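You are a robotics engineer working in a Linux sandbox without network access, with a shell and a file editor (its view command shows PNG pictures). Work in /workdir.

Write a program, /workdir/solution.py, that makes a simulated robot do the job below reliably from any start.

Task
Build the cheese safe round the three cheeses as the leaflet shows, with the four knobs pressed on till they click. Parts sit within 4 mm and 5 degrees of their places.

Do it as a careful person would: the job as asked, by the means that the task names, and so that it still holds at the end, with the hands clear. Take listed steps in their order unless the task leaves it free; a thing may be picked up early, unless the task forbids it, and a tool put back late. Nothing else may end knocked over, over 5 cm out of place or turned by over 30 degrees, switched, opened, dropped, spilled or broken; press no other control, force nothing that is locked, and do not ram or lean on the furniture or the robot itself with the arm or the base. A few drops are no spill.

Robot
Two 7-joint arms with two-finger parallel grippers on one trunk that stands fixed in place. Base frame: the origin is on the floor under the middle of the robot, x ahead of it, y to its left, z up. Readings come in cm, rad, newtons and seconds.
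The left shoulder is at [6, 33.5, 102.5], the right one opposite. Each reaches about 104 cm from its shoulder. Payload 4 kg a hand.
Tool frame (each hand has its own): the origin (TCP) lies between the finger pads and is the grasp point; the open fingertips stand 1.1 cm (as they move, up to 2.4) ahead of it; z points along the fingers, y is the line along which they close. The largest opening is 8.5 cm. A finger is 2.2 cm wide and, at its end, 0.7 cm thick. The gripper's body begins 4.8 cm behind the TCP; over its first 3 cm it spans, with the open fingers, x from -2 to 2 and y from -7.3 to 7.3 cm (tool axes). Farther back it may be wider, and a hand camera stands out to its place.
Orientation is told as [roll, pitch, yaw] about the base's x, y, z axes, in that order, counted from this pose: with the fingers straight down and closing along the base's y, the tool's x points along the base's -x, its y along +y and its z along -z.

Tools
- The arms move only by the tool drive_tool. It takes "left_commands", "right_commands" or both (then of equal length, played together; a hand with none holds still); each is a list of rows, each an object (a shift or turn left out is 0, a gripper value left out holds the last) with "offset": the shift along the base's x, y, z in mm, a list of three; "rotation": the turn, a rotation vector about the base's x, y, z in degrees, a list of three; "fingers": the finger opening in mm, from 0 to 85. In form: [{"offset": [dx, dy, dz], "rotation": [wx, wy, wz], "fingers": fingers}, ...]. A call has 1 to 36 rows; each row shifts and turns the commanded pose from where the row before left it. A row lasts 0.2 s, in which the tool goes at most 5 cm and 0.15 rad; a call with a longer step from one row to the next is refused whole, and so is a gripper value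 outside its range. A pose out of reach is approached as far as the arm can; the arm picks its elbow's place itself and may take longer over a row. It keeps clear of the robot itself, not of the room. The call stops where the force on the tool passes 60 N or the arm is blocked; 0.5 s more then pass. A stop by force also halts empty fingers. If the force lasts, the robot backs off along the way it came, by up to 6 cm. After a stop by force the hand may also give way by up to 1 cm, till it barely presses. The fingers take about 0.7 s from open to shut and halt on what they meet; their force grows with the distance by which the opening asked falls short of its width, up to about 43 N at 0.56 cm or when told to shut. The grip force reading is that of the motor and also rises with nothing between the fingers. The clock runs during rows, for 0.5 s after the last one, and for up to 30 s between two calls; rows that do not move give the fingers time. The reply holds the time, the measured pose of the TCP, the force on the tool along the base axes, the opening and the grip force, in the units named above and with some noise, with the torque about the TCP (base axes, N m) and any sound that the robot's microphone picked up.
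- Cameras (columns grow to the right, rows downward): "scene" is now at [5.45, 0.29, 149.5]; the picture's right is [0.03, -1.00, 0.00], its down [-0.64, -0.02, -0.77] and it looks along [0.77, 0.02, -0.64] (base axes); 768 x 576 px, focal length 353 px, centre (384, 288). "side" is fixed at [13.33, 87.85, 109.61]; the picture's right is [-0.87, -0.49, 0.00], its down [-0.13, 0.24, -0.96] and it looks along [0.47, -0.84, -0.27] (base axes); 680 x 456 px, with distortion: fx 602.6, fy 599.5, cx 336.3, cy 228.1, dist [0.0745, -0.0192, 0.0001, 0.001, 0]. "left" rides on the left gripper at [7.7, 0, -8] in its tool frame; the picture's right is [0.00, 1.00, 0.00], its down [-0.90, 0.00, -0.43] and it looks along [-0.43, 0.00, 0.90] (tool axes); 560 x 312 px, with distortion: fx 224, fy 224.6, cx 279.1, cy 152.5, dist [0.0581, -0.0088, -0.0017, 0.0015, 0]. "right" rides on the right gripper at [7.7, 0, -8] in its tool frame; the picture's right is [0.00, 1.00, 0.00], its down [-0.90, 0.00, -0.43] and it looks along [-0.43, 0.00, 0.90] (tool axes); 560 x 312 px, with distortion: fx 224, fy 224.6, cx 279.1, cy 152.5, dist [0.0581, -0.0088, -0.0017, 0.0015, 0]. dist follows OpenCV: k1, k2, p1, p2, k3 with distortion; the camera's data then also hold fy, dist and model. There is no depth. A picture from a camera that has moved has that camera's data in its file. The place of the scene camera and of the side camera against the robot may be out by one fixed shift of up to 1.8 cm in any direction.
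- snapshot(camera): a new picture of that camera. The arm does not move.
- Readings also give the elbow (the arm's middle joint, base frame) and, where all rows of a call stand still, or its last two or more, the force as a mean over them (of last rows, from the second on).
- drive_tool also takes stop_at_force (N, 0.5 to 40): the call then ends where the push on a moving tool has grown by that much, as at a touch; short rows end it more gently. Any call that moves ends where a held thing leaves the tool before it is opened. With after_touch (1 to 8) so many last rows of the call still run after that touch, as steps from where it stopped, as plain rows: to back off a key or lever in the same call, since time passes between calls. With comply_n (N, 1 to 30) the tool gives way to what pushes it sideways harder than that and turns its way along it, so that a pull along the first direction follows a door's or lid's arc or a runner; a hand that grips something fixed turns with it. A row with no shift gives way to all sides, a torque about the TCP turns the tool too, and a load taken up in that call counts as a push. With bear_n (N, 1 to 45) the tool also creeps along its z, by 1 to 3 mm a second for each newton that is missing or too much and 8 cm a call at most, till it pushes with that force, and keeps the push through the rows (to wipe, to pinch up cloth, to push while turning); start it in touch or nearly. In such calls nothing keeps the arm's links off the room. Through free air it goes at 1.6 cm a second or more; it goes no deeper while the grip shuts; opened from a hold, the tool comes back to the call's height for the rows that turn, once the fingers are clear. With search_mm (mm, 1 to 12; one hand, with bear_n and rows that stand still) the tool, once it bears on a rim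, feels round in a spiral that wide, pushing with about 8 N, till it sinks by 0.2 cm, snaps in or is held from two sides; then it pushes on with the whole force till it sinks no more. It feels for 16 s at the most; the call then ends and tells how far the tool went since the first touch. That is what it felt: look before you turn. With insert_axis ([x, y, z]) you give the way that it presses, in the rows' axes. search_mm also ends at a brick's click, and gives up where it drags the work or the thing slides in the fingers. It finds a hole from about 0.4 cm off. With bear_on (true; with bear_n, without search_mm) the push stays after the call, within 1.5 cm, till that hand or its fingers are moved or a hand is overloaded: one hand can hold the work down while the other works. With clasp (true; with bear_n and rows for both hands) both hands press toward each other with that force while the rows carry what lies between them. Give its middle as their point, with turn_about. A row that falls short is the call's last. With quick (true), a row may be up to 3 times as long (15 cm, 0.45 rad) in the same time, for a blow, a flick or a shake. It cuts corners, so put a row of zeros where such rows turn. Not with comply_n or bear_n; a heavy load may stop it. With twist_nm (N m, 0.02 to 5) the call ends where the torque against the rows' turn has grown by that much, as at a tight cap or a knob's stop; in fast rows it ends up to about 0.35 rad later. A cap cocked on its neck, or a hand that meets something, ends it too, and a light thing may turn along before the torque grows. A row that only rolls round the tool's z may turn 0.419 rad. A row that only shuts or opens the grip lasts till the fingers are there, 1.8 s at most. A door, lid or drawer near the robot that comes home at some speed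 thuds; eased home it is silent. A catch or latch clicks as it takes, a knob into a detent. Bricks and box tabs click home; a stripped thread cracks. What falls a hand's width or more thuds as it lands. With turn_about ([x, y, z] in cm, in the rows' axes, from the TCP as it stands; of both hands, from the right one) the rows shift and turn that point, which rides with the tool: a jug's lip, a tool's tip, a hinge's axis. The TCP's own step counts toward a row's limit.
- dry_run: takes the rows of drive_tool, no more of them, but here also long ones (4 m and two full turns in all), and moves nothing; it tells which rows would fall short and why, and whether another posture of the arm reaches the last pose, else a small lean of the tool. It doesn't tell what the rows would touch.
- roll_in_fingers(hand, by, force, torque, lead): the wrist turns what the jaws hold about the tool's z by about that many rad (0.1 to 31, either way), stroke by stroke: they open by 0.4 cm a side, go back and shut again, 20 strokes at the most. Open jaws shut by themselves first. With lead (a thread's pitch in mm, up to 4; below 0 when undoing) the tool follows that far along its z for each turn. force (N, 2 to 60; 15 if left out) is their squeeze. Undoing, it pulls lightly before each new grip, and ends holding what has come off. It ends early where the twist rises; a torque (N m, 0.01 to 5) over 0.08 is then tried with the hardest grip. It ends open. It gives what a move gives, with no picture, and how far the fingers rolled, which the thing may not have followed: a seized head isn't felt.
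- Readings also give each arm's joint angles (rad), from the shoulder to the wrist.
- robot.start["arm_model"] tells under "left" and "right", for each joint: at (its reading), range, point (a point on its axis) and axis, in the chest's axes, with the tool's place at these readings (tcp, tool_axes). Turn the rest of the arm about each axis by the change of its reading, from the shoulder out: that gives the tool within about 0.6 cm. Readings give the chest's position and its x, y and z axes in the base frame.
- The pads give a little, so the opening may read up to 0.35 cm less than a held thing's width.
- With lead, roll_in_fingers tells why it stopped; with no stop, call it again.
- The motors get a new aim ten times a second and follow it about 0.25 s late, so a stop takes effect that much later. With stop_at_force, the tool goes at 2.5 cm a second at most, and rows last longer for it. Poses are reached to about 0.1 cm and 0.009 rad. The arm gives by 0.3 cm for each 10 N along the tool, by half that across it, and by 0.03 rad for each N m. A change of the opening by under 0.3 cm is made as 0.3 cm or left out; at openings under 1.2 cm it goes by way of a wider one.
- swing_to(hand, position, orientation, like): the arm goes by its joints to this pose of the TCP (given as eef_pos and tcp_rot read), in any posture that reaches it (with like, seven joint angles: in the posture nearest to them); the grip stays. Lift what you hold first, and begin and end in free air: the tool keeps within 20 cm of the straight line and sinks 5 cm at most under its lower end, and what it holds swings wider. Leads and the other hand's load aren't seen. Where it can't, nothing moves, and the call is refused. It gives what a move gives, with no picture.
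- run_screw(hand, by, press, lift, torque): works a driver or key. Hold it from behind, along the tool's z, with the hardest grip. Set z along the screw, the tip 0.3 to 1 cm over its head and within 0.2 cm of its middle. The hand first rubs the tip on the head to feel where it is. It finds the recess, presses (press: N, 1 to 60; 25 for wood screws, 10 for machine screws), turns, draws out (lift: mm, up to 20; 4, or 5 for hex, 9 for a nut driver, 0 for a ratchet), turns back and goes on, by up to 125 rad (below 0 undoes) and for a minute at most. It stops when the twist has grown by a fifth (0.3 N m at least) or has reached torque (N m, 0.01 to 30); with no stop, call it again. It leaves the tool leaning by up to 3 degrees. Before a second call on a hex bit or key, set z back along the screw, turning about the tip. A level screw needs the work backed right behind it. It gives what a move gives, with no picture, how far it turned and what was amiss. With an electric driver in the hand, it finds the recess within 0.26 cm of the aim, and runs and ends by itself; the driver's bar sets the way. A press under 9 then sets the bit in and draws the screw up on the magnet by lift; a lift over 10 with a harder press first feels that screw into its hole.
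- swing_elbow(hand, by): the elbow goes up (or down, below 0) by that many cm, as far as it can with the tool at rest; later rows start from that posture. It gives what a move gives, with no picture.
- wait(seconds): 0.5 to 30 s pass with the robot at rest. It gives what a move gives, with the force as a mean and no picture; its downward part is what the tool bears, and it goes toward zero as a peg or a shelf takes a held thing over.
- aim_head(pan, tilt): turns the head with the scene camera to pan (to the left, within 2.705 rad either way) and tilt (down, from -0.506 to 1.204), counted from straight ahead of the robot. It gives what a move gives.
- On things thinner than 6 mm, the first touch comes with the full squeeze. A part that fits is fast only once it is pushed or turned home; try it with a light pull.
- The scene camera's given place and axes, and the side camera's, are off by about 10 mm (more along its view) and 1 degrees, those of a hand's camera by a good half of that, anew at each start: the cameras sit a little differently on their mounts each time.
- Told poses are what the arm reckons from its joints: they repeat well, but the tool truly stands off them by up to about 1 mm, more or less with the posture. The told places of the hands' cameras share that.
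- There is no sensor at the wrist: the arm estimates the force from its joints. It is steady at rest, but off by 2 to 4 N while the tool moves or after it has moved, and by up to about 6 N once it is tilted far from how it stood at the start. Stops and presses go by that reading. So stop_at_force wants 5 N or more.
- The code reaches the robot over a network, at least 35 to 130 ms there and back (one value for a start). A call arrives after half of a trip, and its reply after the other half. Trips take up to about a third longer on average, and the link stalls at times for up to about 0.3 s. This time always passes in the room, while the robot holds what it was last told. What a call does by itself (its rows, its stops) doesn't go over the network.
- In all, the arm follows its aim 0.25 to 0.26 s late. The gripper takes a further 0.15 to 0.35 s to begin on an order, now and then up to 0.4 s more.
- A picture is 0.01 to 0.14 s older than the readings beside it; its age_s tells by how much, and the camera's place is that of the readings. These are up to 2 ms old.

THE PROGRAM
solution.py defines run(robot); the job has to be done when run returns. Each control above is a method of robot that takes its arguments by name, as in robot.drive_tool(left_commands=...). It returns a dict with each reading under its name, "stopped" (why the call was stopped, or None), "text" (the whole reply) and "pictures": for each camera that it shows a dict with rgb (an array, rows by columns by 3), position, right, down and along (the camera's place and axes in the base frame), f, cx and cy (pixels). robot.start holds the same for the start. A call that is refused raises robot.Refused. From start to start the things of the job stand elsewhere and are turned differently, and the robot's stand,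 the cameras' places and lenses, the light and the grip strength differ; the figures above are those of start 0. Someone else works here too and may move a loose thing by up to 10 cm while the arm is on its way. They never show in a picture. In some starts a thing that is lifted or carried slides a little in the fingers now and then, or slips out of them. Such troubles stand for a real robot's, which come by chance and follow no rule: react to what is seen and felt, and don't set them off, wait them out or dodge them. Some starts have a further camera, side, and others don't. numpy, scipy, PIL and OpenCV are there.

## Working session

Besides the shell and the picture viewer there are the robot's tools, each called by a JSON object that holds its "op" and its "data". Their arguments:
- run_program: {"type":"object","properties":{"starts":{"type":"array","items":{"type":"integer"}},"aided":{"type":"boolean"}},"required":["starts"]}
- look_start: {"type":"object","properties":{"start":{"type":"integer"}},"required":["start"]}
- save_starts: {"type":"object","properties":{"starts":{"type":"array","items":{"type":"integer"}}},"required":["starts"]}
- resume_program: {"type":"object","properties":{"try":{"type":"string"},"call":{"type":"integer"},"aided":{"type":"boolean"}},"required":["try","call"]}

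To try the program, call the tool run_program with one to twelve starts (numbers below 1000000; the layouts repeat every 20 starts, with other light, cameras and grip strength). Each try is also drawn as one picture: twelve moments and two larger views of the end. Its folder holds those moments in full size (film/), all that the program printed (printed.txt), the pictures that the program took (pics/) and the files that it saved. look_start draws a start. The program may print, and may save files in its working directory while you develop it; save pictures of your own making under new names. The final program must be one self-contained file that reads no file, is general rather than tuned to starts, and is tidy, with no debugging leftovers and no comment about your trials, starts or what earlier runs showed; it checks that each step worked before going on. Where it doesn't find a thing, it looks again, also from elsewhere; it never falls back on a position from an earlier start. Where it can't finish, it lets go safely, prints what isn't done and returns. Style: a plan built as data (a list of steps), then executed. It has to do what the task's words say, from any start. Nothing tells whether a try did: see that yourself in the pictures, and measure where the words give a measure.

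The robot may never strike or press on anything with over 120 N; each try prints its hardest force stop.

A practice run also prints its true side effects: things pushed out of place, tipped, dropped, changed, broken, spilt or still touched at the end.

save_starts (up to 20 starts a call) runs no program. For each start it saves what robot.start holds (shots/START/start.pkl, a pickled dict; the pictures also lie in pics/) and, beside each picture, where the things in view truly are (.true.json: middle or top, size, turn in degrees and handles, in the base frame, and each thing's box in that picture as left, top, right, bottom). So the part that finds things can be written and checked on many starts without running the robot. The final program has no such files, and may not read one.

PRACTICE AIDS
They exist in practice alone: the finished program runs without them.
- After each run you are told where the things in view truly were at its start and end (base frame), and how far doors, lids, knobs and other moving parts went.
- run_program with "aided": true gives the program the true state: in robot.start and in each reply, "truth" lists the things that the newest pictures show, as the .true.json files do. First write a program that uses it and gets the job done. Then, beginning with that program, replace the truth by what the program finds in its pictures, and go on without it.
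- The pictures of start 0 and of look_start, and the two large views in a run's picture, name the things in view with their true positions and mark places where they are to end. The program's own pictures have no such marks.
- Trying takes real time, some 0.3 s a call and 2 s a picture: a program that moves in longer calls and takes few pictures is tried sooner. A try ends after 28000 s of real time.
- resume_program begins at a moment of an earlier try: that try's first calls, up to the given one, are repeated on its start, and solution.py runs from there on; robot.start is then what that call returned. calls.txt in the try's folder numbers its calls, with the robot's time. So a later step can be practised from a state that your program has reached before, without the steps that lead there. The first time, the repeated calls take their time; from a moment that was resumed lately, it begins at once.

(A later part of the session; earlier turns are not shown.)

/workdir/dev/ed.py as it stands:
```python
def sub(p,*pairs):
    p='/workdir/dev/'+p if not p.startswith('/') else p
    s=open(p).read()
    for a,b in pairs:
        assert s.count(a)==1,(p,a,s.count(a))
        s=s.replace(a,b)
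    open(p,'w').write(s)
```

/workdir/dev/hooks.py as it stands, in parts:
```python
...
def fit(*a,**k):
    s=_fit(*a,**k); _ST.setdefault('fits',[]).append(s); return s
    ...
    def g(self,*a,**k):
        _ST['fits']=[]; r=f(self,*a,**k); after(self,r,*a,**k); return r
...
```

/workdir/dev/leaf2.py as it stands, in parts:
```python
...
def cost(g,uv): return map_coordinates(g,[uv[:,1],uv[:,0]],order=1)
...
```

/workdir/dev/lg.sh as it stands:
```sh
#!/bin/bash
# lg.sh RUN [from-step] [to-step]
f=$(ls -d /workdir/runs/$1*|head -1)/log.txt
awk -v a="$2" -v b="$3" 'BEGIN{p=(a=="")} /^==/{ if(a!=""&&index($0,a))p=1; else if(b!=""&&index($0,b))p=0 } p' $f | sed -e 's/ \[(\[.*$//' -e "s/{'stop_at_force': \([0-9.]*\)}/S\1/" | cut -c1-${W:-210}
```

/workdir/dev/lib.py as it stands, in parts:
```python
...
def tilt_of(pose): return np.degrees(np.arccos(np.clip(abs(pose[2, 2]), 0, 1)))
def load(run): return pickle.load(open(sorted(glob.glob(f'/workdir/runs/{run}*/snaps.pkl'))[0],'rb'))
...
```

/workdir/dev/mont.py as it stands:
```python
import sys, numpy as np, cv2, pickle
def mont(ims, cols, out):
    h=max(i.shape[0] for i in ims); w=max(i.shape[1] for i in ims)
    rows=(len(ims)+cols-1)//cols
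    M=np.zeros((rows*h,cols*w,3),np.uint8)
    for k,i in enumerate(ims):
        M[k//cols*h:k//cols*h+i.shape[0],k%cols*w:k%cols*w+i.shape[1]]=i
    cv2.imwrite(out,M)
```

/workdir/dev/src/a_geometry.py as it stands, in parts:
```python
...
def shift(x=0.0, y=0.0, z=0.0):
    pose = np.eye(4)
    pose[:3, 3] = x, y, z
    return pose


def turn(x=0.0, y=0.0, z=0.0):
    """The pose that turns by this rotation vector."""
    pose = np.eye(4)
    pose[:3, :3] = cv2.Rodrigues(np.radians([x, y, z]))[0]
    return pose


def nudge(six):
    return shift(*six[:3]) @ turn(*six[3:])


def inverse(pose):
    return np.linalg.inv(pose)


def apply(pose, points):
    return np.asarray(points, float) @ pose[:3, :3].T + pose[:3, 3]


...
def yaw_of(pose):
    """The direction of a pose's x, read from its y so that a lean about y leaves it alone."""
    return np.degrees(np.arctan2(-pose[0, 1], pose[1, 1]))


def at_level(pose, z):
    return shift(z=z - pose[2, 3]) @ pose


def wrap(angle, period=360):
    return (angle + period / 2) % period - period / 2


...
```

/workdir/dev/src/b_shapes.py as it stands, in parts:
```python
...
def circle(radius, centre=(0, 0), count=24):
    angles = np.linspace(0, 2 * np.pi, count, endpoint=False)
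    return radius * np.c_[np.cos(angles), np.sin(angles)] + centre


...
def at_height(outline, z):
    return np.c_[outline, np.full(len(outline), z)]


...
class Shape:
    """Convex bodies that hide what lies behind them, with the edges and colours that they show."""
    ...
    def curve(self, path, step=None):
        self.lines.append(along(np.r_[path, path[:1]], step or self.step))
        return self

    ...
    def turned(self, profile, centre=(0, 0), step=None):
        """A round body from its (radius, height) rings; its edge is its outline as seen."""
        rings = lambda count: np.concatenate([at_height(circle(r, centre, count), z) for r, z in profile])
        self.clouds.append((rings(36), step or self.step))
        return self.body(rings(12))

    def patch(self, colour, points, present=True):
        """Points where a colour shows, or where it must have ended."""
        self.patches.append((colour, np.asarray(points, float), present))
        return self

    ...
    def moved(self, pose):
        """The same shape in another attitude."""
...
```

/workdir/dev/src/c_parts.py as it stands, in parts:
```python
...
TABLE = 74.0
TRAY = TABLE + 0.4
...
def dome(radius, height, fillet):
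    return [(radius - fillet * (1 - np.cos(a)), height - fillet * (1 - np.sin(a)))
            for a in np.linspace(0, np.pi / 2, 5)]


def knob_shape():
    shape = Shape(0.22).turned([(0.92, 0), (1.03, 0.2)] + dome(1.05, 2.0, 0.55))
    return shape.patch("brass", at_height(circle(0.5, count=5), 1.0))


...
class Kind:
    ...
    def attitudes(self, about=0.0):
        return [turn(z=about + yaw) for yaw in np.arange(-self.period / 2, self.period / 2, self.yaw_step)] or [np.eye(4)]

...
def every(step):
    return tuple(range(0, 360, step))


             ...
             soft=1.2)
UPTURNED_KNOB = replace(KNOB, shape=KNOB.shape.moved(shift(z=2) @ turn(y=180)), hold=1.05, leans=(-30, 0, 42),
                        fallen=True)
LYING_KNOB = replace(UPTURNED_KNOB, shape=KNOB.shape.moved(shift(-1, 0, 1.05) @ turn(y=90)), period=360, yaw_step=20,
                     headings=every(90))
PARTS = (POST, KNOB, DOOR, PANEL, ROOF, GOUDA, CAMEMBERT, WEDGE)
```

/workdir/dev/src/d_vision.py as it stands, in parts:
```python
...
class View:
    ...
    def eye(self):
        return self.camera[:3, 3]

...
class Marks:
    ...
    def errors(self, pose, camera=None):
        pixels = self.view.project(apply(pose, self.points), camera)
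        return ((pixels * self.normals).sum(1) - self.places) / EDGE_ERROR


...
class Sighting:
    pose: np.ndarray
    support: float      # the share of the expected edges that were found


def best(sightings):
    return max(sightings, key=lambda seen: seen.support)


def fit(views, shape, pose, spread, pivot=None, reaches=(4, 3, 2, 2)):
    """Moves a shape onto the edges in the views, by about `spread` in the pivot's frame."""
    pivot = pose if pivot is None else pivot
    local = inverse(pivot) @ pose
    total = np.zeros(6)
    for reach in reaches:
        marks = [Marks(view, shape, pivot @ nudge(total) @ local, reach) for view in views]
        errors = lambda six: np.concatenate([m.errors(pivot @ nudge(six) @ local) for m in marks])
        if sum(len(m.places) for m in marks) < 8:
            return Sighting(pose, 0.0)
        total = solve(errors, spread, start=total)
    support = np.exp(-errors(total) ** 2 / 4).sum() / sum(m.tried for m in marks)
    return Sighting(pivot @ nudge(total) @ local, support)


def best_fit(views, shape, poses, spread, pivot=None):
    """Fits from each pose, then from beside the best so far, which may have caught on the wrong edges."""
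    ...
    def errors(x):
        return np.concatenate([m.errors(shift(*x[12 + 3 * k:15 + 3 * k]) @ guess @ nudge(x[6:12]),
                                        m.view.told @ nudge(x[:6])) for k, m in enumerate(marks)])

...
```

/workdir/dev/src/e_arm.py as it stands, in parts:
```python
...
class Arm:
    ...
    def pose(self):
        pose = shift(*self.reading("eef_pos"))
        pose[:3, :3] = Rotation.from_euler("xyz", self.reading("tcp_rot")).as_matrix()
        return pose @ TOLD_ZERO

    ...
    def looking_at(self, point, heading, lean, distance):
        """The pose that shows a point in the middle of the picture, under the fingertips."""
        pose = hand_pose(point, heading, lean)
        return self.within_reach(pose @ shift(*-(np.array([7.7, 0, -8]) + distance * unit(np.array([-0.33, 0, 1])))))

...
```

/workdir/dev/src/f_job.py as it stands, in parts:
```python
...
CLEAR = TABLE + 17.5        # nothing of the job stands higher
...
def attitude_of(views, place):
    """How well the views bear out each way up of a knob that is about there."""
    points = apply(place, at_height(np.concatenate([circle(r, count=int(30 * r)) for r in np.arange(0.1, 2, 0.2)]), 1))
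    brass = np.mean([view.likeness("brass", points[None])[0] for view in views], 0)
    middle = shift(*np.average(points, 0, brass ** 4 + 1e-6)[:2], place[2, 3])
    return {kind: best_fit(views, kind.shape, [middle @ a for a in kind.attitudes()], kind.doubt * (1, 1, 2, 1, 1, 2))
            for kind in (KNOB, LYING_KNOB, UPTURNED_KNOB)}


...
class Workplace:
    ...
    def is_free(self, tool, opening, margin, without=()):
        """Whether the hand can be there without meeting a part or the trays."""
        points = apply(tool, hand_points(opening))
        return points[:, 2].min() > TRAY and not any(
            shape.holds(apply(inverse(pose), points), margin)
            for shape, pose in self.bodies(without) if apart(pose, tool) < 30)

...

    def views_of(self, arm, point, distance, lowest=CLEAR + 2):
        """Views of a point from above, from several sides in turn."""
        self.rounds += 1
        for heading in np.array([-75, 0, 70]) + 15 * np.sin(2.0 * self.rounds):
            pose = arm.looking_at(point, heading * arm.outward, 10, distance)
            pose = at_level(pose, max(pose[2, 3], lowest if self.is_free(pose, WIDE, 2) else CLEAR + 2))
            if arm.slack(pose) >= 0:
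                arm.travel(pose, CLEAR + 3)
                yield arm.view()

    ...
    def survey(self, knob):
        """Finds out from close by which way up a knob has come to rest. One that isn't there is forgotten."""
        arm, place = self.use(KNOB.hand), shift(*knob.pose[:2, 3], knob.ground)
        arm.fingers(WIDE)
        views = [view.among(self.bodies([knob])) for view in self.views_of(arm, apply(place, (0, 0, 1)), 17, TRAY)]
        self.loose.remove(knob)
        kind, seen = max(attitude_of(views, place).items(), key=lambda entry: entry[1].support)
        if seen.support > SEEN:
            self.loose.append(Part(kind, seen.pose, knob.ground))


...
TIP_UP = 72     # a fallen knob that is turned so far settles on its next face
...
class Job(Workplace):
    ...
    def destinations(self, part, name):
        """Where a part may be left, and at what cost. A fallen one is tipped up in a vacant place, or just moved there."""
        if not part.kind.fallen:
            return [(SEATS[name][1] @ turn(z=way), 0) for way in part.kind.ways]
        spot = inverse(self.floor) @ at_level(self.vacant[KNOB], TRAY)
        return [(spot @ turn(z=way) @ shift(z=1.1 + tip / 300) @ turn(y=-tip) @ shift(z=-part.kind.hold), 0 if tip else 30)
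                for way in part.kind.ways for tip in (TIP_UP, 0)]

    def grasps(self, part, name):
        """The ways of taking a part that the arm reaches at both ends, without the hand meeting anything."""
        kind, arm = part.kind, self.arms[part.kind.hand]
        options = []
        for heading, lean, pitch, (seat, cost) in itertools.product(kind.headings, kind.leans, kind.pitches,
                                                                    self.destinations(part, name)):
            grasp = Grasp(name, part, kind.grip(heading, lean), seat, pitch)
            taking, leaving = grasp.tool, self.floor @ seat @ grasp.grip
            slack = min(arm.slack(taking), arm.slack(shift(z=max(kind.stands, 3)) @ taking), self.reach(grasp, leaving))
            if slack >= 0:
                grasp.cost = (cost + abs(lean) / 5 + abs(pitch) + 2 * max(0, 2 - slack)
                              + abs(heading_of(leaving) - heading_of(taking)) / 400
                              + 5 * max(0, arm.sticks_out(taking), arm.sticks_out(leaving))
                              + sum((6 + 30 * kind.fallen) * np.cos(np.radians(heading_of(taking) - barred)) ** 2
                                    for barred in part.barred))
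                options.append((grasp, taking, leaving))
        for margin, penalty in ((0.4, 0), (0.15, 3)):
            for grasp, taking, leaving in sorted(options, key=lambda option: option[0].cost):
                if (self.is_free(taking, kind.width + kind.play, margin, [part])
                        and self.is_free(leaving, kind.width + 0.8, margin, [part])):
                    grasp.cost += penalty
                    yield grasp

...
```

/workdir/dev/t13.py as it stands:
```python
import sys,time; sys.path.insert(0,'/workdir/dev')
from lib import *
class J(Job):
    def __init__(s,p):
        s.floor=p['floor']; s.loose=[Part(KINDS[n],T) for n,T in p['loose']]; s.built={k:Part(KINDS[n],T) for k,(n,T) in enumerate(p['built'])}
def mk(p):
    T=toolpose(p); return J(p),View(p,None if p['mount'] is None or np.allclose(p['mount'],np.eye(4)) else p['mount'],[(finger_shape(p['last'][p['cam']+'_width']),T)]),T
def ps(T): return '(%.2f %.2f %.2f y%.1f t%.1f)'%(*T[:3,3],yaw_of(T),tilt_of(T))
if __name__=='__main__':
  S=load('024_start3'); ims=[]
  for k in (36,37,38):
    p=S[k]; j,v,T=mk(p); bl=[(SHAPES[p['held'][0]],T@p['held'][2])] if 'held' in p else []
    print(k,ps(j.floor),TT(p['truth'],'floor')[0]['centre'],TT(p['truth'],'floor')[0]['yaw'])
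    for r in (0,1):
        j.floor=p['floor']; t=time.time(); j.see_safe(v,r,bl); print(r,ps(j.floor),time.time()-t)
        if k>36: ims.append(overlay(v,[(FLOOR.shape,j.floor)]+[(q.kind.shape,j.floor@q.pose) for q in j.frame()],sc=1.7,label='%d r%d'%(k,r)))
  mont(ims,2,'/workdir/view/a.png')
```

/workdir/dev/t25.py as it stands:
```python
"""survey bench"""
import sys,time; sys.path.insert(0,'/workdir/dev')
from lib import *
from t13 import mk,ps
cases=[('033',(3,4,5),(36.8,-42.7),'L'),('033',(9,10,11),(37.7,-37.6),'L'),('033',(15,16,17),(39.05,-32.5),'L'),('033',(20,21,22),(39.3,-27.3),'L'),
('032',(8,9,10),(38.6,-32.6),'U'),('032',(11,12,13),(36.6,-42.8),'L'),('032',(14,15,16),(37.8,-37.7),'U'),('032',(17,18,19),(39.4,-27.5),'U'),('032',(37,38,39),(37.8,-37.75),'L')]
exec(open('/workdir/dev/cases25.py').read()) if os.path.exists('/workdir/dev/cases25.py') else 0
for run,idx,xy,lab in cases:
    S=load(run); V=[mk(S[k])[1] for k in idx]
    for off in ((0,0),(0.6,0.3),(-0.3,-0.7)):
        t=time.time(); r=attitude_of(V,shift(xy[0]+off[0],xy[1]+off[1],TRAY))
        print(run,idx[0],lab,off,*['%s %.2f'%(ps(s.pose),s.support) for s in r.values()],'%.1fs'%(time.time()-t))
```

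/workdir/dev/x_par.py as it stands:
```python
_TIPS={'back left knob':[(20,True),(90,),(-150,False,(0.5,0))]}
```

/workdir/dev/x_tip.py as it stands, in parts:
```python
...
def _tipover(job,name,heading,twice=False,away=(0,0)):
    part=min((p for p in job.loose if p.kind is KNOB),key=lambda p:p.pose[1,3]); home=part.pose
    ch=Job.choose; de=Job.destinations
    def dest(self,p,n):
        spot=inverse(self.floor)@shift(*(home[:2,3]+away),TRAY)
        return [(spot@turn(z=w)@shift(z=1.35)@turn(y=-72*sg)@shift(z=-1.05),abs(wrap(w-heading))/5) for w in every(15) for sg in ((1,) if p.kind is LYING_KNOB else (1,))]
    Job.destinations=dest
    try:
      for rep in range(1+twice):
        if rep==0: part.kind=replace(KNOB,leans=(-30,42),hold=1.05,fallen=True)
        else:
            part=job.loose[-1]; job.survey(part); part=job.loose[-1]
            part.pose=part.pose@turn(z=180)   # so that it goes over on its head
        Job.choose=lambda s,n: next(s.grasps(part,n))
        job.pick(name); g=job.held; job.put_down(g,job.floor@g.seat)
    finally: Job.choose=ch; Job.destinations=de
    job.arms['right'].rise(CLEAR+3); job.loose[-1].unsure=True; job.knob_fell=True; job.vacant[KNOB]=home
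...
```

View /workdir/view/a.png

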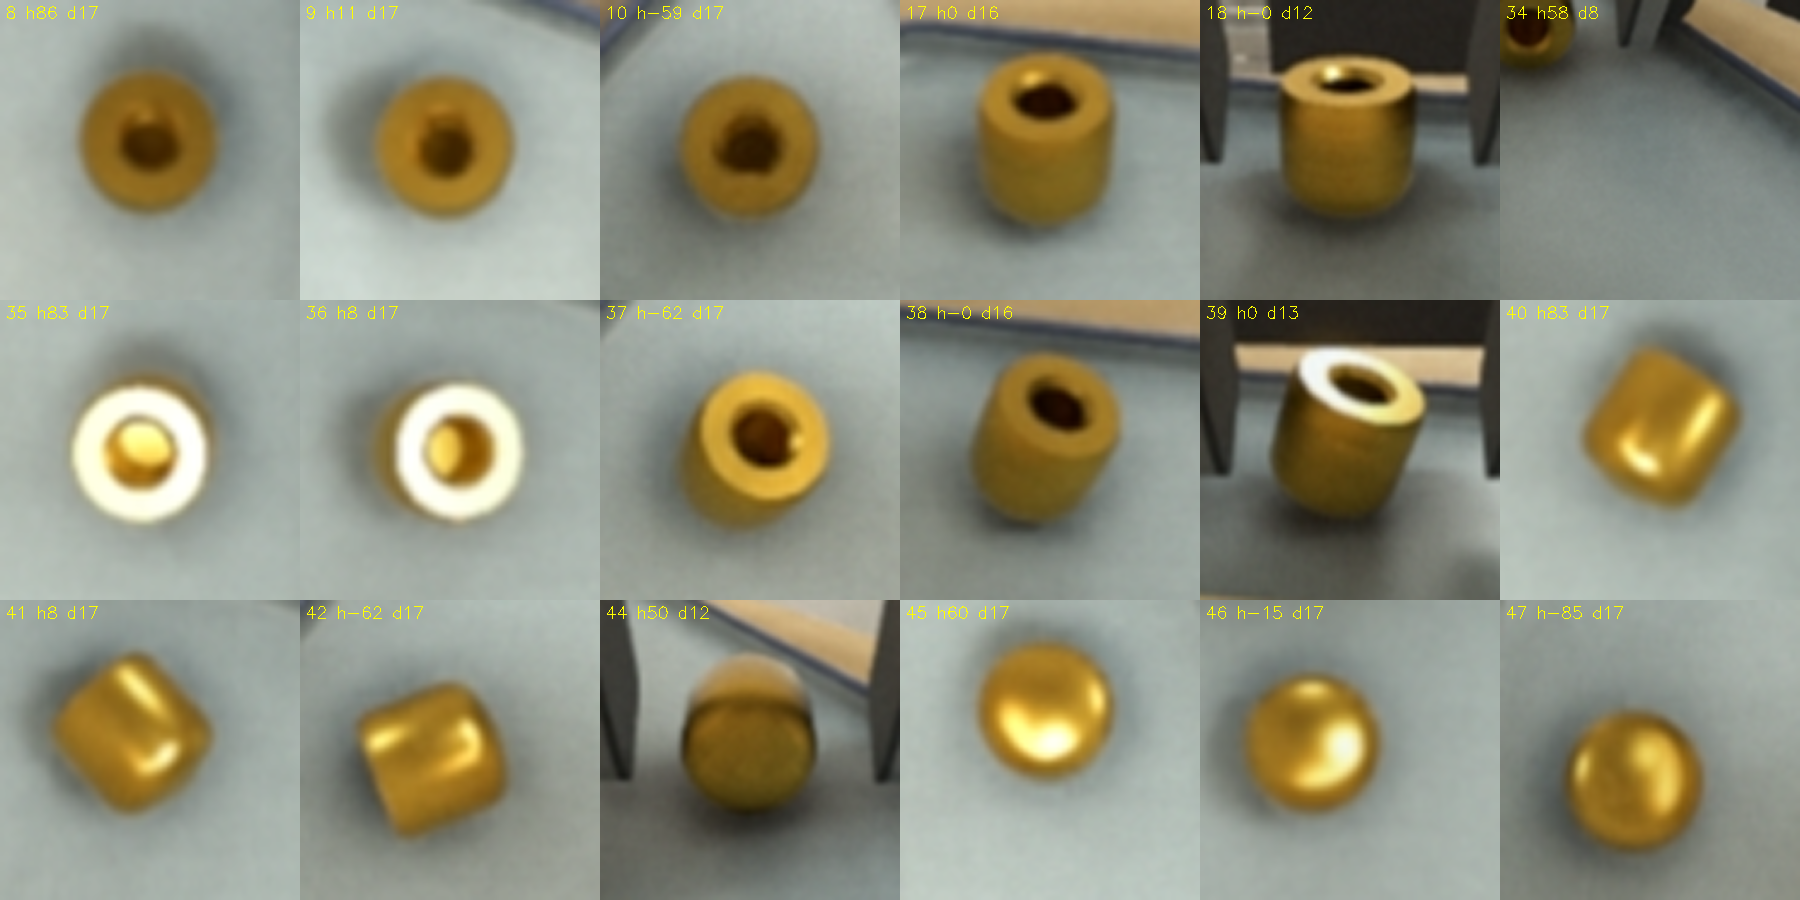

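```bash
cd /workdir/dev; python3 - <<'E'
import sys; sys.path.insert(0,'/workdir/dev')
from ed import sub
sub('src/c_parts.py',
("""dome(1.05, 2.0, 0.55))
""","""dome(1.05, 2.0, 0.55))
    shape.curve(at_height(circle(0.45), 0))
"""),
("""hold=1.05, leans=(-30, 0, 42),
                        fallen=True)""","""hold=1.05, leans=(-30, 0, 42),
                        wobble=8, fallen=True)"""),
("""                     headings=every(90))
PARTS""","""                     headings=every(90), wobble=0)
PARTS"""))
sub('src/d_vision.py',
("""    support: float      # the share of the expected edges that were found
""","""    support: float      # the share of the expected edges that were found
    expected: int = 0

    @property
    def evidence(self):
        \"\"\"The edges that were found, less those that were not: a measure for shapes that show more or less.\"\"\"
        return (2 * self.support - 1) * self.expected
"""),
("""    support = np.exp(-errors(total) ** 2 / 4).sum() / sum(m.tried for m in marks)
    return Sighting(pivot @ nudge(total) @ local, support)""","""    expected = sum(m.tried for m in marks)
    return Sighting(pivot @ nudge(total) @ local, np.exp(-errors(total) ** 2 / 4).sum() / expected, expected)"""))
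E
cat > cases25.py <<'E'
cases+=[('034',(2,3,4),(36.8,-42.8),'L105'),('034',(8,9,10),(36.6,-42.8),'D'),('034',(14,15,16),(37.7,-37.7),'L-120'),('034',(20,21,22),(37,-42.8),'L-155'),('034',(35,36,37),(38.6,-32.6),'Dtilt'),('034',(40,41,42),(38.6,-32.6),'L50'),('034',(45,46,47),(38.6,-32.6),'U'),('034',(55,56,57),(38.4,-33),'L-150')]
E
cat > t26.py <<'E'
import sys,time; sys.path.insert(0,'/workdir/dev')
from lib import *
from t13 import mk,ps
exec(open('/workdir/dev/t25.py').read().split('for run,idx')[0].split('import mk,ps')[1])
C={}
for run,idx,xy,lab in cases:
    S=C.get(run) or C.setdefault(run,load(run)); V=[mk(S[k])[1] for k in idx]
    r=attitude_of(V,shift(*xy,TRAY)); L=r[LYING_KNOB]
    fl=best_fit(V,LYING_KNOB.shape,[L.pose@turn(z=180)@shift(d) for d in (0,.15,-.15)],LYING_KNOB.doubt*(1,1,2,1,1,2))
    print(run,idx[0],'%-6s'%lab,*['%.2f(%3.0f) z%.2f y%4.0f t%2.0f |'%(s.support,s.evidence,s.pose[2,3],yaw_of(s.pose),tilt_of(s.pose)) for s in [*r.values(),fl]])
E
OMP_NUM_THREADS=1 python3 t26.py
```

```text
033 3 L      0.49( -3) z74.49 y  -0 t 0 | 0.70( 61) z74.27 y 105 t 0 | 0.50(  0) z74.35 y  -0 t 1 | 0.64( 38) z74.24 y -74 t 0 |
033 9 L      0.57( 19) z74.54 y  -0 t 0 | 0.69( 58) z74.25 y-119 t 0 | 0.52(  8) z74.30 y  -0 t 4 | 0.64( 39) z74.29 y  62 t 0 |
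033 15 L      0.61( 29) z74.52 y  -0 t 0 | 0.82( 90) z74.20 y  42 t 0 | 0.59( 32) z74.43 y  -2 t25 | 0.61( 35) z74.22 y-137 t 0 |
033 20 L      0.50(  1) z74.55 y  -0 t 0 | 0.73( 64) z74.17 y-106 t 0 | 0.54( 13) z74.03 y   0 t 4 | 0.62( 34) z74.12 y  73 t 0 |
032 8 U      0.75( 63) z74.33 y  -0 t 0 | 0.58( 22) z74.42 y  91 t 0 | 0.65( 49) z74.13 y   0 t 5 | 0.54( 12) z74.55 y -88 t 0 |
032 11 L      0.52(  5) z74.32 y  -0 t 0 | 0.74( 74) z74.29 y 100 t 0 | 0.50(  0) z74.30 y  -0 t 4 | 0.60( 30) z74.24 y -77 t 0 |
032 14 U      0.78( 70) z74.29 y  -0 t 0 | 0.61( 27) z74.58 y  46 t 0 | 0.67( 56) z74.07 y   0 t 5 | 0.57( 20) z74.54 y-141 t 0 |
032 17 U      0.75( 62) z74.33 y  -0 t 0 | 0.55( 13) z74.44 y  36 t 0 | 0.65( 47) z74.13 y   0 t 4 | 0.53(  9) z74.49 y-149 t 0 |
032 37 L      0.47( -7) z74.12 y  -0 t 0 | 0.69( 58) z74.19 y-122 t 0 | 0.49( -4) z73.89 y   0 t 7 | 0.59( 25) z74.27 y  58 t 0 |
034 2 L105   0.48( -4) z74.36 y  -0 t 0 | 0.72( 68) z74.23 y 103 t 0 | 0.52(  8) z74.18 y  -0 t 7 | 0.64( 41) z74.17 y -75 t 0 |
034 8 D      0.83( 84) z74.59 y  -0 t 0 | 0.52(  7) z74.42 y 179 t 0 | 0.84(112) z74.35 y   0 t 3 | 0.50(  1) z74.46 y  -2 t 0 |
034 14 L-120  0.54( 10) z74.25 y  -0 t 0 | 0.63( 36) z74.31 y  59 t 0 | 0.54( 13) z74.56 y   2 t21 | 0.57( 22) z74.29 y-120 t 0 |
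034 20 L-155  0.55( 13) z74.25 y  -0 t 0 | 0.67( 46) z74.14 y -64 t 0 | 0.51(  2) z74.20 y  -0 t10 | 0.65( 47) z74.21 y 117 t 0 |
034 35 Dtilt  0.53(  8) z74.30 y  -0 t 0 | 0.48( -6) z73.99 y -81 t 0 | 0.70( 67) z74.57 y   0 t12 | 0.51(  2) z72.95 y 107 t 0 |
034 40 L50    0.62( 31) z74.55 y  -0 t 0 | 0.75( 66) z74.25 y  50 t 0 | 0.58( 26) z74.37 y  -0 t 4 | 0.59( 29) z74.31 y-129 t 0 |
034 45 U      0.76( 65) z74.26 y  -0 t 0 | 0.60( 28) z74.41 y  66 t 0 | 0.66( 51) z74.06 y   0 t 4 | 0.50( -1) z74.58 y-113 t 0 |
034 55 L-150  0.49( -3) z74.41 y  -0 t 0 | 0.69( 60) z74.13 y 119 t 0 | 0.47(-10) z73.87 y  -0 t 6 | 0.66( 46) z74.04 y -60 t 0 |
```

```bash
cd /workdir/dev; cat > t27.py <<'E'
import sys,time; sys.path.insert(0,'/workdir/dev')
from lib import *
from t13 import mk,ps
from multiprocessing import Pool
LY=shift(-1,0,1.05)@turn(y=90); UP=shift(z=2)@turn(y=180)
S3=load('033'); S4=load('034'); S2=load('032')
D=[]
for S,idx,xy,yaw in ((S3,(3,4,5),(36.55,-42.64),105),(S3,(9,10,11),(37.48,-37.7),-119),(S3,(15,16,17),(38.85,-32.08),43),(S3,(20,21,22,23),(39.19,-27.43),-106),(S4,(14,15,16,33,34),(37.72,-37.58),-120),(S4,(20,21,22,53,54),(37.06,-42.81),-155),(S4,(40,41,42,43,44),(38.43,-32.72),50),(S4,(55,56,57,58,59),(38.45,-32.98),-150)):
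    D+=[(mk(S[k])[1],LY,shift(*xy,74.3)@turn(z=yaw),'L%d'%k) for k in idx]
D+=[(mk(S4[k])[1],UP,shift(36.43,-42.93,74.38),'D') for k in (8,9,10,17,18)]
D+=[(mk(S4[k])[1],np.eye(4),shift(38.38,-33.05,74.3),'U') for k in (45,46,47,48,49)]
D+=[(mk(S4[k])[1],np.eye(4),shift(37.7,-37.74,74.35),'U') for k in (11,12)]
def ks(r,foot,fh,fil,h,hole,rt):
    return Shape(0.22).turned([(foot,0),(r,fh)]+dome(rt,h,fil)).curve(at_height(circle(hole),0)).patch("brass", at_height(circle(0.5, count=5), 1.0))
def ev(par):
    s=ks(*par); return np.array([best(fit([v],s.moved(M),P@shift(*d),[.4,.4,.1,0,0,3*(M is LY)]) for d in ((0,0),(.12,0),(-.12,0))).support for v,M,P,_ in D])
if __name__=='__main__':
    p=np.array([1.03,.92,.2,.55,2.0,.45,1.05]); cur=ev(p); print(cur.mean(),cur.round(2))
    with Pool(8) as pool:
      for st in (.05,.05,.03,.03,.02,.02,.01,.01):
        c=[p+np.eye(7)[k]*st*sg*(2 if k in(2,3) else 1) for k in range(7) for sg in(1,-1)]; r=pool.map(ev,c); g=[x.mean()-cur.mean() for x in r]
        q=p.copy()
        for k in range(7):
            j=2*k+int(g[2*k+1]>g[2*k])
            if g[j]>0.001: q+=(c[j]-p)*.7
        e=ev(q); j=int(np.argmax(g))
        if e.mean()>max(cur.mean(),r[j].mean()): p,cur=q,e
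        elif g[j]>0: p,cur=c[j],r[j]
        print(p,cur.mean().round(3),flush=True)
    print(cur.round(2))
E
nproc; OMP_NUM_THREADS=1 python3 t27.py
```

```text
2
0.8258916629007567 [0.88 0.87 0.76 0.76 0.72 0.78 0.87 0.88 0.94 0.72 0.82 0.89 0.8  0.69 0.71 0.82 0.85 0.73 0.74 0.73 0.86 0.89 0.85 0.85 0.89 0.9  0.94 0.81 0.78 0.76 0.89 0.85 0.83 0.83 0.85 0.85 0.74 0.75 0.91
 0.93 0.8  0.84 0.83 0.9  0.87]
[1.03 0.92 0.2  0.55 1.95 0.45 1.05] 0.851
[1.03 0.92 0.2  0.55 1.95 0.5  1.05] 0.854
[1.03  0.92  0.2   0.55  1.95  0.521 1.029] 0.864
[1.03  0.92  0.2   0.55  1.95  0.521 1.029] 0.864
[1.03  0.92  0.2   0.55  1.93  0.521 1.029] 0.864
[1.03  0.92  0.2   0.522 1.93  0.521 1.029] 0.867
[1.03  0.92  0.22  0.522 1.93  0.521 1.029] 0.868
[1.03  0.92  0.22  0.522 1.93  0.531 1.029] 0.868
[0.92 0.93 0.81 0.82 0.83 0.88 0.91 0.92 0.95 0.81 0.9  0.94 0.92 0.82 0.86 0.87 0.89 0.84 0.84 0.83 0.89 0.84 0.84 0.89 0.91 0.94 0.94 0.8  0.87 0.82 0.92 0.85 0.84 0.79 0.8  0.8  0.84 0.88 0.88
 0.96 0.86 0.83 0.86 0.89 0.86]
```

```bash
cd /workdir/dev; python3 - <<'E'
import sys; sys.path.insert(0,'/workdir/dev')
from ed import sub
sub('src/c_parts.py',
("""turned([(0.92, 0), (1.03, 0.2)] + dome(1.05, 2.0, 0.55))
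    shape.curve(at_height(circle(0.45), 0))""","""turned([(0.92, 0), (1.03, 0.2)] + dome(1.03, 1.95, 0.52))
    shape.curve(at_height(circle(0.52), 0))"""),
("shift(z=2) @ turn(y=180)","shift(z=1.95) @ turn(y=180)"),
("shift(-1, 0, 1.05) @ turn(y=90)), period=360, yaw_step=20","shift(-0.97, 0, 1.03) @ turn(y=90)), period=360, yaw_step=15"))
sub('src/f_job.py',
("""    \"\"\"How well the views bear out each way up of a knob that is about there.\"\"\"
""","""    \"\"\"Which way up a knob is that the views show about there, and its sighting. It may roll a little between them.\"\"\"
"""),
("""    return {kind: best_fit(views, kind.shape, [middle @ a for a in kind.attitudes()], kind.doubt * (1, 1, 2, 1, 1, 2))
            for kind in (KNOB, LYING_KNOB, UPTURNED_KNOB)}
""","""    options = [(kind, [fit([view], kind.shape, middle @ attitude, kind.doubt * (1, 1, 0, 1, 1, 0.5)) for view in views])
               for kind in (KNOB, LYING_KNOB, UPTURNED_KNOB) for attitude in kind.attitudes()]
    kind, sightings = max(options, key=lambda option: sum(seen.evidence for seen in option[1]))
    _DBG[:]=options
    return kind, best_fit(views, kind.shape, [best(sightings).pose], kind.doubt * (1, 1, 2, 1, 1, 1))
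"""),
("""        kind, seen = max(attitude_of(views, place).items(), key=lambda entry: entry[1].support)
""","""        kind, seen = attitude_of(views, place)
"""))
E
cat > t26.py <<'E'
import sys,time; sys.path.insert(0,'/workdir/dev')
import lib
from lib import *
from t13 import mk,ps
lib._DBG=[]
exec(open('/workdir/dev/t25.py').read().split('for run,idx')[0].split('import mk,ps')[1])
C={}; N={KNOB:'U',LYING_KNOB:'L',UPTURNED_KNOB:'D'}
for run,idx,xy,lab in cases:
    S=C.get(run) or C.setdefault(run,load(run)); V=[mk(S[k])[1] for k in idx]; t=time.time()
    k,s=attitude_of(V,shift(*xy,TRAY)); o=sorted([(sum(x.evidence for x in ss),N[kk],yaw_of(ss[0].pose)) for kk,ss in lib._DBG],reverse=True)
    d=[]
    for e in o:
        if all(e[1]!=f[1] or abs(wrap(e[2]-f[2]))>40 for f in d): d.append(e)
    print(run,idx[0],'%-6s'%lab,N[k],ps(s.pose),'%.2f'%s.support,*['%.0f:%s%.0f'%e for e in d[:4]],'%.1fs'%(time.time()-t))
E
OMP_NUM_THREADS=1 python3 t26.py
```

```text
033 3 L      L (36.56 -42.63 74.40 y104.0 t0.0) 0.78 99:L105 68:L-165 61:L15 45:L-75 0.4s
033 9 L      L (37.49 -37.69 74.37 y-118.9 t0.0) 0.75 85:L-119 63:L150 61:L61 60:L-28 0.4s
033 15 L      L (38.86 -32.09 74.34 y42.3 t0.0) 0.90 111:L44 77:L133 70:L-47 41:L-136 0.4s
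033 20 L      L (39.20 -27.43 74.31 y-105.8 t0.0) 0.79 82:L-105 81:L164 63:L-16 47:L74 0.5s
032 8 U      U (38.60 -32.60 74.49 y-0.0 t0.0) 0.78 89:U-0 40:D0 15:L-14 2:L76 0.4s
032 11 L      L (36.59 -42.69 74.42 y101.4 t0.0) 0.81 108:L103 68:L-167 59:L13 40:L-77 0.5s
032 14 U      U (37.78 -37.73 74.44 y-0.0 t0.0) 0.83 99:U-0 40:D0 16:L44 14:L-16 0.4s
032 17 U      U (39.44 -27.49 74.47 y-0.0 t0.0) 0.82 99:U-0 38:D0 19:L31 15:L-15 0.4s
032 37 L      L (37.72 -37.84 74.32 y-122.2 t0.0) 0.77 96:L-121 58:L148 55:L-31 44:L59 0.4s
034 2 L105   L (36.61 -42.62 74.34 y103.3 t0.0) 0.79 103:L104 65:L-165 56:L14 43:L-76 0.4s
034 8 D      U (36.43 -42.92 74.73 y-0.0 t0.0) 0.88 113:U-0 109:D0 21:L-180 8:L135 0.4s
034 14 L-120  L (37.64 -37.74 74.37 y-119.8 t0.0) 0.69 78:L-120 62:L60 55:L-29 54:L149 0.4s
034 20 L-155  L (37.05 -42.82 74.38 y-154.9 t0.0) 0.77 86:L-153 65:L-62 60:L118 37:L28 0.4s
034 35 Dtilt  D (38.51 -32.81 74.43 y0.8 t15.5) 0.72 58:D0 37:U-0 2:L164 -9:L29 0.4s
034 40 L50    L (38.44 -32.72 74.38 y49.5 t0.0) 0.84 93:L48 75:L138 60:L-42 31:L-133 0.4s
034 45 U      U (38.39 -33.02 74.40 y-0.0 t0.0) 0.79 90:U-0 36:D-0 8:L46 8:L-74 0.4s
034 55 L-150  L (38.46 -32.98 74.32 y-149.7 t0.0) 0.80 91:L-150 73:L120 58:L-60 29:L30 0.4s
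```

```bash
cd /workdir/dev; sed -i 's/circle(0.52), 0))/circle(0.47), 0))/' src/c_parts.py; python3 - <<'E'
import sys; sys.path.insert(0,'/workdir/dev')
from ed import sub
sub('src/d_vision.py',
("""The edges that were found, less those that were not: a measure for shapes that show more or less.""","""How many more edges were found than chance would give, to compare shapes that show more or fewer."""),
("(2 * self.support - 1) * self.expected","(self.support - 0.35) * self.expected"))
E
OMP_NUM_THREADS=1 python3 t26.py
```

```text
033 3 L      L (36.56 -42.63 74.40 y104.9 t0.0) 0.78 72:L105 56:L-165 48:L15 42:L-74 0.4s
033 9 L      L (37.50 -37.69 74.37 y-118.8 t0.0) 0.74 62:L-120 54:L150 50:L-28 50:L61 0.4s
033 15 L      L (38.86 -32.09 74.34 y42.5 t0.0) 0.90 75:L44 60:L133 55:L-47 40:L-136 0.5s
033 20 L      L (39.23 -27.41 74.57 y164.2 t0.0) 0.73 63:L164 61:L-105 50:L-16 43:L74 0.4s
032 8 U      U (38.60 -32.60 74.49 y-0.0 t0.0) 0.78 63:U-0 44:D0 27:L-135 25:L179 0.4s
032 11 L      L (36.59 -42.69 74.42 y101.3 t0.0) 0.82 77:L103 55:L-167 47:L13 41:L-77 0.5s
032 14 U      U (37.78 -37.73 74.44 y-0.0 t0.0) 0.83 68:U-0 47:D-0 29:L-119 29:L74 0.4s
032 17 U      U (39.44 -27.49 74.47 y-0.0 t0.0) 0.82 68:U-0 43:D-0 28:L31 26:L-14 0.4s
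032 37 L      L (37.72 -37.84 74.32 y-122.0 t0.0) 0.76 67:L-121 50:L148 46:L-31 46:L59 0.5s
034 2 L105   L (36.60 -42.62 74.33 y103.6 t0.0) 0.79 75:L104 54:L-165 47:L14 42:L-76 0.4s
034 8 D      D (36.40 -42.98 74.39 y0.1 t2.3) 0.85 91:D-0 76:U-0 35:L180 27:L-89 0.4s
034 14 L-120  L (37.64 -37.73 74.38 y-120.1 t0.0) 0.67 60:L-120 50:L60 49:L149 47:L-30 0.4s
034 20 L-155  L (37.05 -42.82 74.38 y-154.7 t0.0) 0.76 64:L-152 52:L-63 52:L118 41:L28 0.5s
034 35 Dtilt  D (38.50 -32.83 74.29 y0.7 t16.7) 0.70 43:D-0 37:U-0 24:L164 16:L-149 0.4s
034 40 L50    L (38.44 -32.72 74.38 y49.6 t0.0) 0.84 66:L48 60:L138 50:L-42 38:L-133 0.5s
034 45 U      U (38.39 -33.02 74.40 y-0.0 t0.0) 0.79 64:U-0 47:D0 27:L-151 27:L46 0.4s
034 55 L-150  L (38.46 -32.98 74.31 y-149.9 t0.0) 0.79 65:L-150 59:L120 50:L-59 33:L30 0.5s
```

```bash
cd /workdir/dev; python3 - <<'E'
import sys; sys.path.insert(0,'/workdir/dev')
from ed import sub
sub('src/f_job.py',
("    _DBG[:]=options\n",""),
("""    def views_of(self, arm, point, distance, lowest=CLEAR + 2):""","""    def views_of(self, arm, point, distance, lowest=CLEAR + 2, lean=10):"""),
("""            pose = arm.looking_at(point, heading * arm.outward, 10, distance)
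""","""            pose = arm.looking_at(point, heading * arm.outward, lean, distance)
"""),
("""self.views_of(arm, apply(place, (0, 0, 1)), 17, TRAY)]""","""self.views_of(arm, apply(place, (0, 0, 1)), 17, TRAY, -15)]"""),
("points[:, 2].min() > TRAY and","points[:, 2].min() > TABLE + 0.1 and"),
("""        \"\"\"Where a part may be left, and at what cost. A fallen one is tipped up in a vacant place, or just moved there.\"\"\"
""","""        \"\"\"Where a part may be left, and at what cost.

        A fallen knob is tipped up in a vacant place. Failing that, it is laid there the other way round.
        \"\"\"
"""),
("""        spot = inverse(self.floor) @ at_level(self.vacant[KNOB], TRAY)
        return [(spot @ turn(z=way) @ shift(z=1.1 + tip / 300) @ turn(y=-tip) @ shift(z=-part.kind.hold), 0 if tip else 30)
                for way in part.kind.ways for tip in (TIP_UP, 0)]
""","""        spot = inverse(self.floor) @ shift(*self.vacant[KNOB][:2, 3], TRAY) @ turn(z=yaw_of(part.pose))
        tipped = shift(z=1.35) @ turn(y=-TIP_UP) @ shift(z=-part.kind.hold)
        return ([(spot @ turn(z=way) @ tipped, 0) for way in part.kind.ways] +
                [(spot @ turn(z=way), 30 + abs(abs(wrap(way)) - 150) / 10) for way in part.kind.ways])
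"""),
("+ 5 * max(0, arm.sticks_out","+ 10 * max(0, arm.sticks_out"))
E
sed -i 's/_wrap(Job,.survey.,lambda s,r,k: log(.  p%d.%_ST\[.pic.\],.SURVEY.,/&_ST["fits"][-1].support.round(2),/' hooks.py; grep SURVEY hooks.py | cut -c1-200
python3 - <<'E'
import sys; sys.path.insert(0,'/workdir/dev')
from ed import sub
sub('x_tip.py',("min((p for p in job.loose if p.kind is KNOB),key=lambda p:p.pose[1,3])","[p for p in sorted(job.loose,key=lambda p:p.pose[1,3]) if p.kind is KNOB][0]"),
("abs(wrap(w-heading))/5","abs(wrap(w-heading))/50"))
E
cd ..; echo "_TIPS={'back left knob':[(-60,),(20,True),(-150,False,(0.5,0)),(170,)]}" > dev/x_par.py; python3 dev/build.py resume 030_start14 "back left knob" dev/x_tip.py dev/x_par.py
```

```text
_wrap(Job,'survey',lambda s,r,k: log('  p%d'%_ST['pic'],'SURVEY',_ST["fits"][-1].support.round(2),[({UPTURNED_KNOB:'upturned',LYING_KNOB:'lying',KNOB:'upright'}.get(p.kind),ps(p.pose)) for p in s.loos
030_start14 call 598 press on the back left knob
1838 lines
```

{"op": "resume_program", "data": {"try": "030_start14", "call": 598, "aided": true}}

```text
start 14: the program ran to its end; ended at 968 s after 153 calls; force stops 0; side effects: none; picture: runs/035_start14/film.png
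truly, at the start (base frame, cm): cheese safe floor middle [54.2, -5.8, 75.3], turned -79.0 degrees; grooved post middle [45.4, -28.5, 81.4], turned -99.0 degrees; grooved post middle [44.6, -33.6, 81.4], turned -9.0 degrees; grooved post middle [43.8, -38.7, 81.4], turned -99.0 degrees; grooved post middle [43.0, -43.9, 81.4], turned -9.0 degrees; gauze panel middle [50.2, -37.1, 79.3], turned -99.0 degrees; gauze panel middle [54.2, -37.8, 79.3], turned -99.0 degrees; gauze panel middle [58.1, -38.4, 79.3], turned -99.0 degrees; sliding gauze door middle [62.4, -39.1, 81.1], turned -99.0 degrees; small camembert middle [40.2, 34.3, 75.7], turned 10.0 degrees; blue cheese wedge middle [41.5, 26.7, 76.0], turned 10.0 degrees; waxed gouda block middle [42.7, 19.9, 75.7], turned 10.0 degrees; cheese safe roof middle [56.9, 29.8, 76.5], turned -80.0 degrees; brass knob middle [39.3, -27.5, 75.4], turned -99.0 degrees; brass knob middle [38.5, -32.6, 75.4], turned -99.0 degrees; brass knob middle [37.7, -37.8, 75.4], turned -99.0 degrees
truly, at the end (base frame, cm): cheese safe floor middle [54.2, -5.8, 75.3], turned -79.0 degrees; grooved post middle [60.0, 2.6, 81.9], turned 10.0 degrees; grooved post middle [45.8, -0.1, 81.9], turned 101.0 degrees; grooved post middle [62.7, -11.5, 81.9], turned -79.0 degrees; grooved post middle [48.5, -14.2, 81.9], turned -169.0 degrees; gauze panel middle [52.9, 1.3, 81.5], turned -169.0 degrees; gauze panel middle [61.3, -4.5, 81.5], turned -79.0 degrees; gauze panel middle [55.6, -12.8, 81.5], turned -169.0 degrees; sliding gauze door middle [47.1, -7.1, 83.3], turned -79.0 degrees; small camembert middle [56.1, -2.6, 77.9], turned 20.0 degrees; blue cheese wedge middle [57.2, -8.7, 78.2], turned 11.0 degrees; waxed gouda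 block middle [50.8, -6.3, 77.9], turned 100.0 degrees; cheese safe roof middle [54.2, -5.8, 88.7], turned -79.0 degrees; brass knob middle [39.5, -27.5, 75.4], turned -99.0 degrees; brass knob middle [38.6, -32.6, 75.4], turned -99.0 degrees; brass knob middle [37.5, -37.4, 75.4], turned -165.0 degrees
Stopped: the right arm fell 4.3 cm short (out of reach). Not done: press on the back left knob; press on the back right knob; press on the front left knob; press on the front right knob; take the hands clear
```

```bash
cd /workdir; W=250 bash dev/lg.sh 035 | head -80; tail -n 45 runs/035_start14/calls.txt | cut -c1-200
```

```text
== press on the back left knob  (call 598, 0 s real)
  p0 near knob [0.16 -0.15 -0.01 | 0.0 0.0 0.0] 0.81 (36.88 -42.89 74.35 y-0.0 t0.0)
    #606 t791 r S12 [37.67, -42.86, 77.26] F [-0.6, 0.2, -0.4] w 3.88 0.1  
  p1 twoview [0.14 0.02 0.17 | 0.0 0.0 0.0] 0.74 (37.02 -42.87 74.52 y-0.0 t0.0) last 0.77
    squeeze #613 0.000 -> w 2.08 F 25.5 [37.82, -42.86, 77.44]
    #622 t812 r S8 [36.72, -41.16, 77.11] F [-0.2, 1.0, 1.2] w 2.08 26.1  
  PUTDOWN (36.72 -43.73 75.43 y-90.0 t72.0)
  TIPPED
    #638 t834 r {'hand': 'right', 'by': 1.5101831973117612} [36.54, -42.72, 94.53] F [-2.2, -1.1, -2.3] w 8.52 0.1  
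  p5 hypo [0.06 -0.04 0.07 | 0.0 0.0 -1.0] 0.77 (36.63 -42.63 74.47 y88.8 t0.0)
  p5 SURVEY 0.77 [('lying', '(36.63 -42.63 74.47 y88.8 t0.0)')]
  p6 near knob [0.22 -0.14 0.08 | 0.0 0.0 0.0] 0.90 (37.78 -37.74 74.43 y-0.0 t0.0)
    #655 t854 r S12 [38.56, -37.75, 77.44] F [-0.9, 0.4, -0.3] w 3.8 0.2  
  p7 twoview [0.05 0.01 0.06 | 0.0 0.0 0.0] 0.84 (37.83 -37.73 74.49 y-0.0 t0.0) last 0.84
    squeeze #662 0.000 -> w 2.08 F 25.8 [38.68, -37.73, 77.46]
    #669 t873 r S8 [37.17, -36.15, 77.15] F [-0.2, -0.3, -2.1] w 2.08 26.2  
  PUTDOWN (37.82 -38.57 75.43 y-75.0 t72.0)
    #676 t885 r {'hand': 'right', 'by': 6.591869055425008} [37.44, -37.16, 94.47] F [-1.4, 0.3, -1.2] w 8.52 0.1  
    #678 t889 r {'hand': 'right', 'by': 1.975834305125943} [37.53, -37.7, 94.48] F [-0.4, 0.1, -0.9] w 8.52 0.0  
  p10 hypo [-0.00 -0.06 0.04 | 0.0 0.0 0.4] 0.82 (37.46 -37.54 74.44 y104.6 t0.0)
  p10 SURVEY 0.81 [('lying', '(37.46 -37.54 74.44 y104.6 t0.0)')]
  p11 near knob [0.20 0.01 0.03 | 0.0 0.0 -0.8] 0.75 (37.51 -37.73 74.47 y-76.1 t0.0)
    #701 t914 r S12 [37.78, -38.52, 77.44] F [-0.6, -0.5, 0.2] w 3.8 0.0  
  p12 twoview [0.02 0.02 0.02 | 0.0 0.0 0.6] 0.89 (37.54 -37.74 74.49 y-75.5 t0.0) last 0.91
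    squeeze #708 0.000 -> w 1.96 F 25.5 [37.73, -38.5, 77.53]
    #713 t927 r  [37.19, -36.04, 84.42] F [0.1, -1.8, -2.1] w 1.96 25.7  {'right hand out of reach, approached as far as the arm can': 'row 4 (row 4: joint 1, 7 at its end (1 is at the shoulder); short by 2.2 cm and 0.0 rad)'}
    #714 t928 r {'hand': 'right', 'by': 4.390407716365303} [37.2, -36.06, 84.47] F [0.2, -1.7, -2.0] w 1.96 25.8  {'right hand out of reach, approached as far as the arm can': 'row 1'}
  TROUBLE Trouble('the right arm fell 5.9 cm short (out of reach)')
== press on the back left knob  (call 716, 77 s real)
    #717 t931 r  [37.32, -36.05, 84.1] F [-0.1, -1.9, -2.1] w 1.96 26.0  {'right hand out of reach, approached as far as the arm can': 'row 1 (row 1: joint 1, 7 at its end (1 is at the shoulder); short by 2.5 cm and 0.0 rad)'}
    #718 t932 r {'hand': 'right', 'by': 4.47986222388468} [37.33, -36.06, 84.13] F [-0.2, -1.9, -2.2] w 1.96 25.7  {'right hand out of reach, approached as far as the arm can': 'row 1'}
  TROUBLE Trouble('the right arm fell 5.5 cm short (out of reach)')
== press on the back left knob  (call 720, 79 s real)
    #721 t934 r  [37.33, -36.14, 83.75] F [-0.6, -0.7, -1.9] w 1.96 26.0  {'right hand out of reach, approached as far as the arm can': 'row 1 (row 1: joint 1, 7 at its end (1 is at the shoulder); short by 2.4 cm and 0.017 rad)'}
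    #722 t935 r {'hand': 'right', 'by': 4.539244055220649} [37.35, -36.12, 83.76] F [-0.6, -0.7, -1.9] w 1.96 25.6  {'right hand out of reach, approached as far as the arm can': 'row 1'}
  TROUBLE Trouble('the right arm fell 5.2 cm short (out of reach)')
== press on the back left knob  (call 724, 81 s real)
    #725 t938 r  [37.42, -36.14, 83.43] F [-1.4, -0.5, -1.5] w 1.96 25.7  {'right hand out of reach, approached as far as the arm can': 'row 1 (row 1: joint 1, 7 at its end (1 is at the shoulder); short by 2.2 cm and 0.017 rad)'}
    #726 t938 r {'hand': 'right', 'by': 4.592533340938502} [37.42, -36.13, 83.42] F [-1.3, -0.5, -1.5] w 1.96 25.9  {'right hand out of reach, approached as far as the arm can': 'row 1'}
  TROUBLE Trouble('the right arm fell 4.8 cm short (out of reach)')
== press on the back left knob  (call 728, 83 s real)
    #729 t941 r  [37.5, -36.16, 83.21] F [-1.2, -0.2, -0.5] w 1.96 25.7  {'right hand out of reach, approached as far as the arm can': 'row 1 (row 1: joint 1, 7 at its end (1 is at the shoulder); short by 2.2 cm and 0.017 rad)'}
    #730 t941 r {'hand': 'right', 'by': 4.430052345966004} [37.5, -36.16, 83.19] F [-1.0, -0.4, -0.4] w 1.96 25.5  {'right hand out of reach, approached as far as the arm can': 'row 1'}
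  TROUBLE Trouble('the right arm fell 4.6 cm short (out of reach)')
== press on the back left knob  (call 732, 86 s real)
    #733 t944 r  [37.51, -36.21, 82.96] F [-1.1, 0.3, -0.6] w 1.96 26.1  {'right hand out of reach, approached as far as the arm can': 'row 1 (row 1: joint 1, 7 at its end (1 is at the shoulder); short by 2.1 cm and 0.017 rad)'}
    #734 t944 r {'hand': 'right', 'by': 4.398269534507364} [37.51, -36.22, 82.94] F [-1.1, 0.1, -0.8] w 1.96 26.1  {'right hand out of reach, approached as far as the arm can': 'row 1'}
  TROUBLE Trouble('the right arm fell 4.3 cm short (out of reach)')
    #738 t949 r {'hand': 'right', 'by': 1.6391962213154727} [37.49, -36.24, 96.88] F [0.1, -0.1, -1.9] w 1.96 26.2  
    #740 t953 r {'hand': 'right', 'by': 3.325736071266647} [37.8, -38.47, 96.86] F [-1.7, -0.1, -0.7] w 1.96 26.1  
    #746 t960 r S8 [37.71, -38.48, 77.55] F [-1.4, -1.6, 1.3] w 1.96 25.5  
  PUTDOWN (37.54 -37.74 74.49 y-75.5 t0.0)
elbows 34.93 55.5 calls 751 real 105
707 919.2 s wait
708 920.2 s wait
709 921.2 s drive_tool
710 922.7 s drive_tool
711 925.3 s drive_tool
712 926.0 s drive_tool
713 927.4 s drive_tool
714 928.2 s swing_elbow
715 929.8 s drive_tool
716 930.5 s drive_tool
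717 931.3 s drive_tool
718 932.1 s swing_elbow
719 932.9 s drive_tool
720 933.6 s drive_tool
721 934.4 s drive_tool
722 935.2 s swing_elbow
723 936.0 s drive_tool
724 936.7 s drive_tool
725 937.5 s drive_tool
726 938.3 s swing_elbow
727 939.1 s drive_tool
728 939.8 s drive_tool
729 940.6 s drive_tool
730 941.4 s swing_elbow
731 942.2 s drive_tool
732 942.9 s drive_tool
733 943.7 s drive_tool
734 944.5 s swing_elbow
735 945.3 s drive_tool
736 946.0 s drive_tool
737 947.4 s drive_tool
738 948.8 s swing_elbow
739 951.4 s drive_tool
740 953.1 s swing_elbow
741 954.7 s drive_tool
742 955.5 s drive_tool
743 956.2 s drive_tool
744 957.0 s drive_tool
745 957.7 s drive_tool
746 960.2 s drive_tool
747 961.2 s drive_tool
748 962.1 s drive_tool
749 963.7 s drive_tool
750 966.0 s drive_tool
751 967.6 s drive_tool
```

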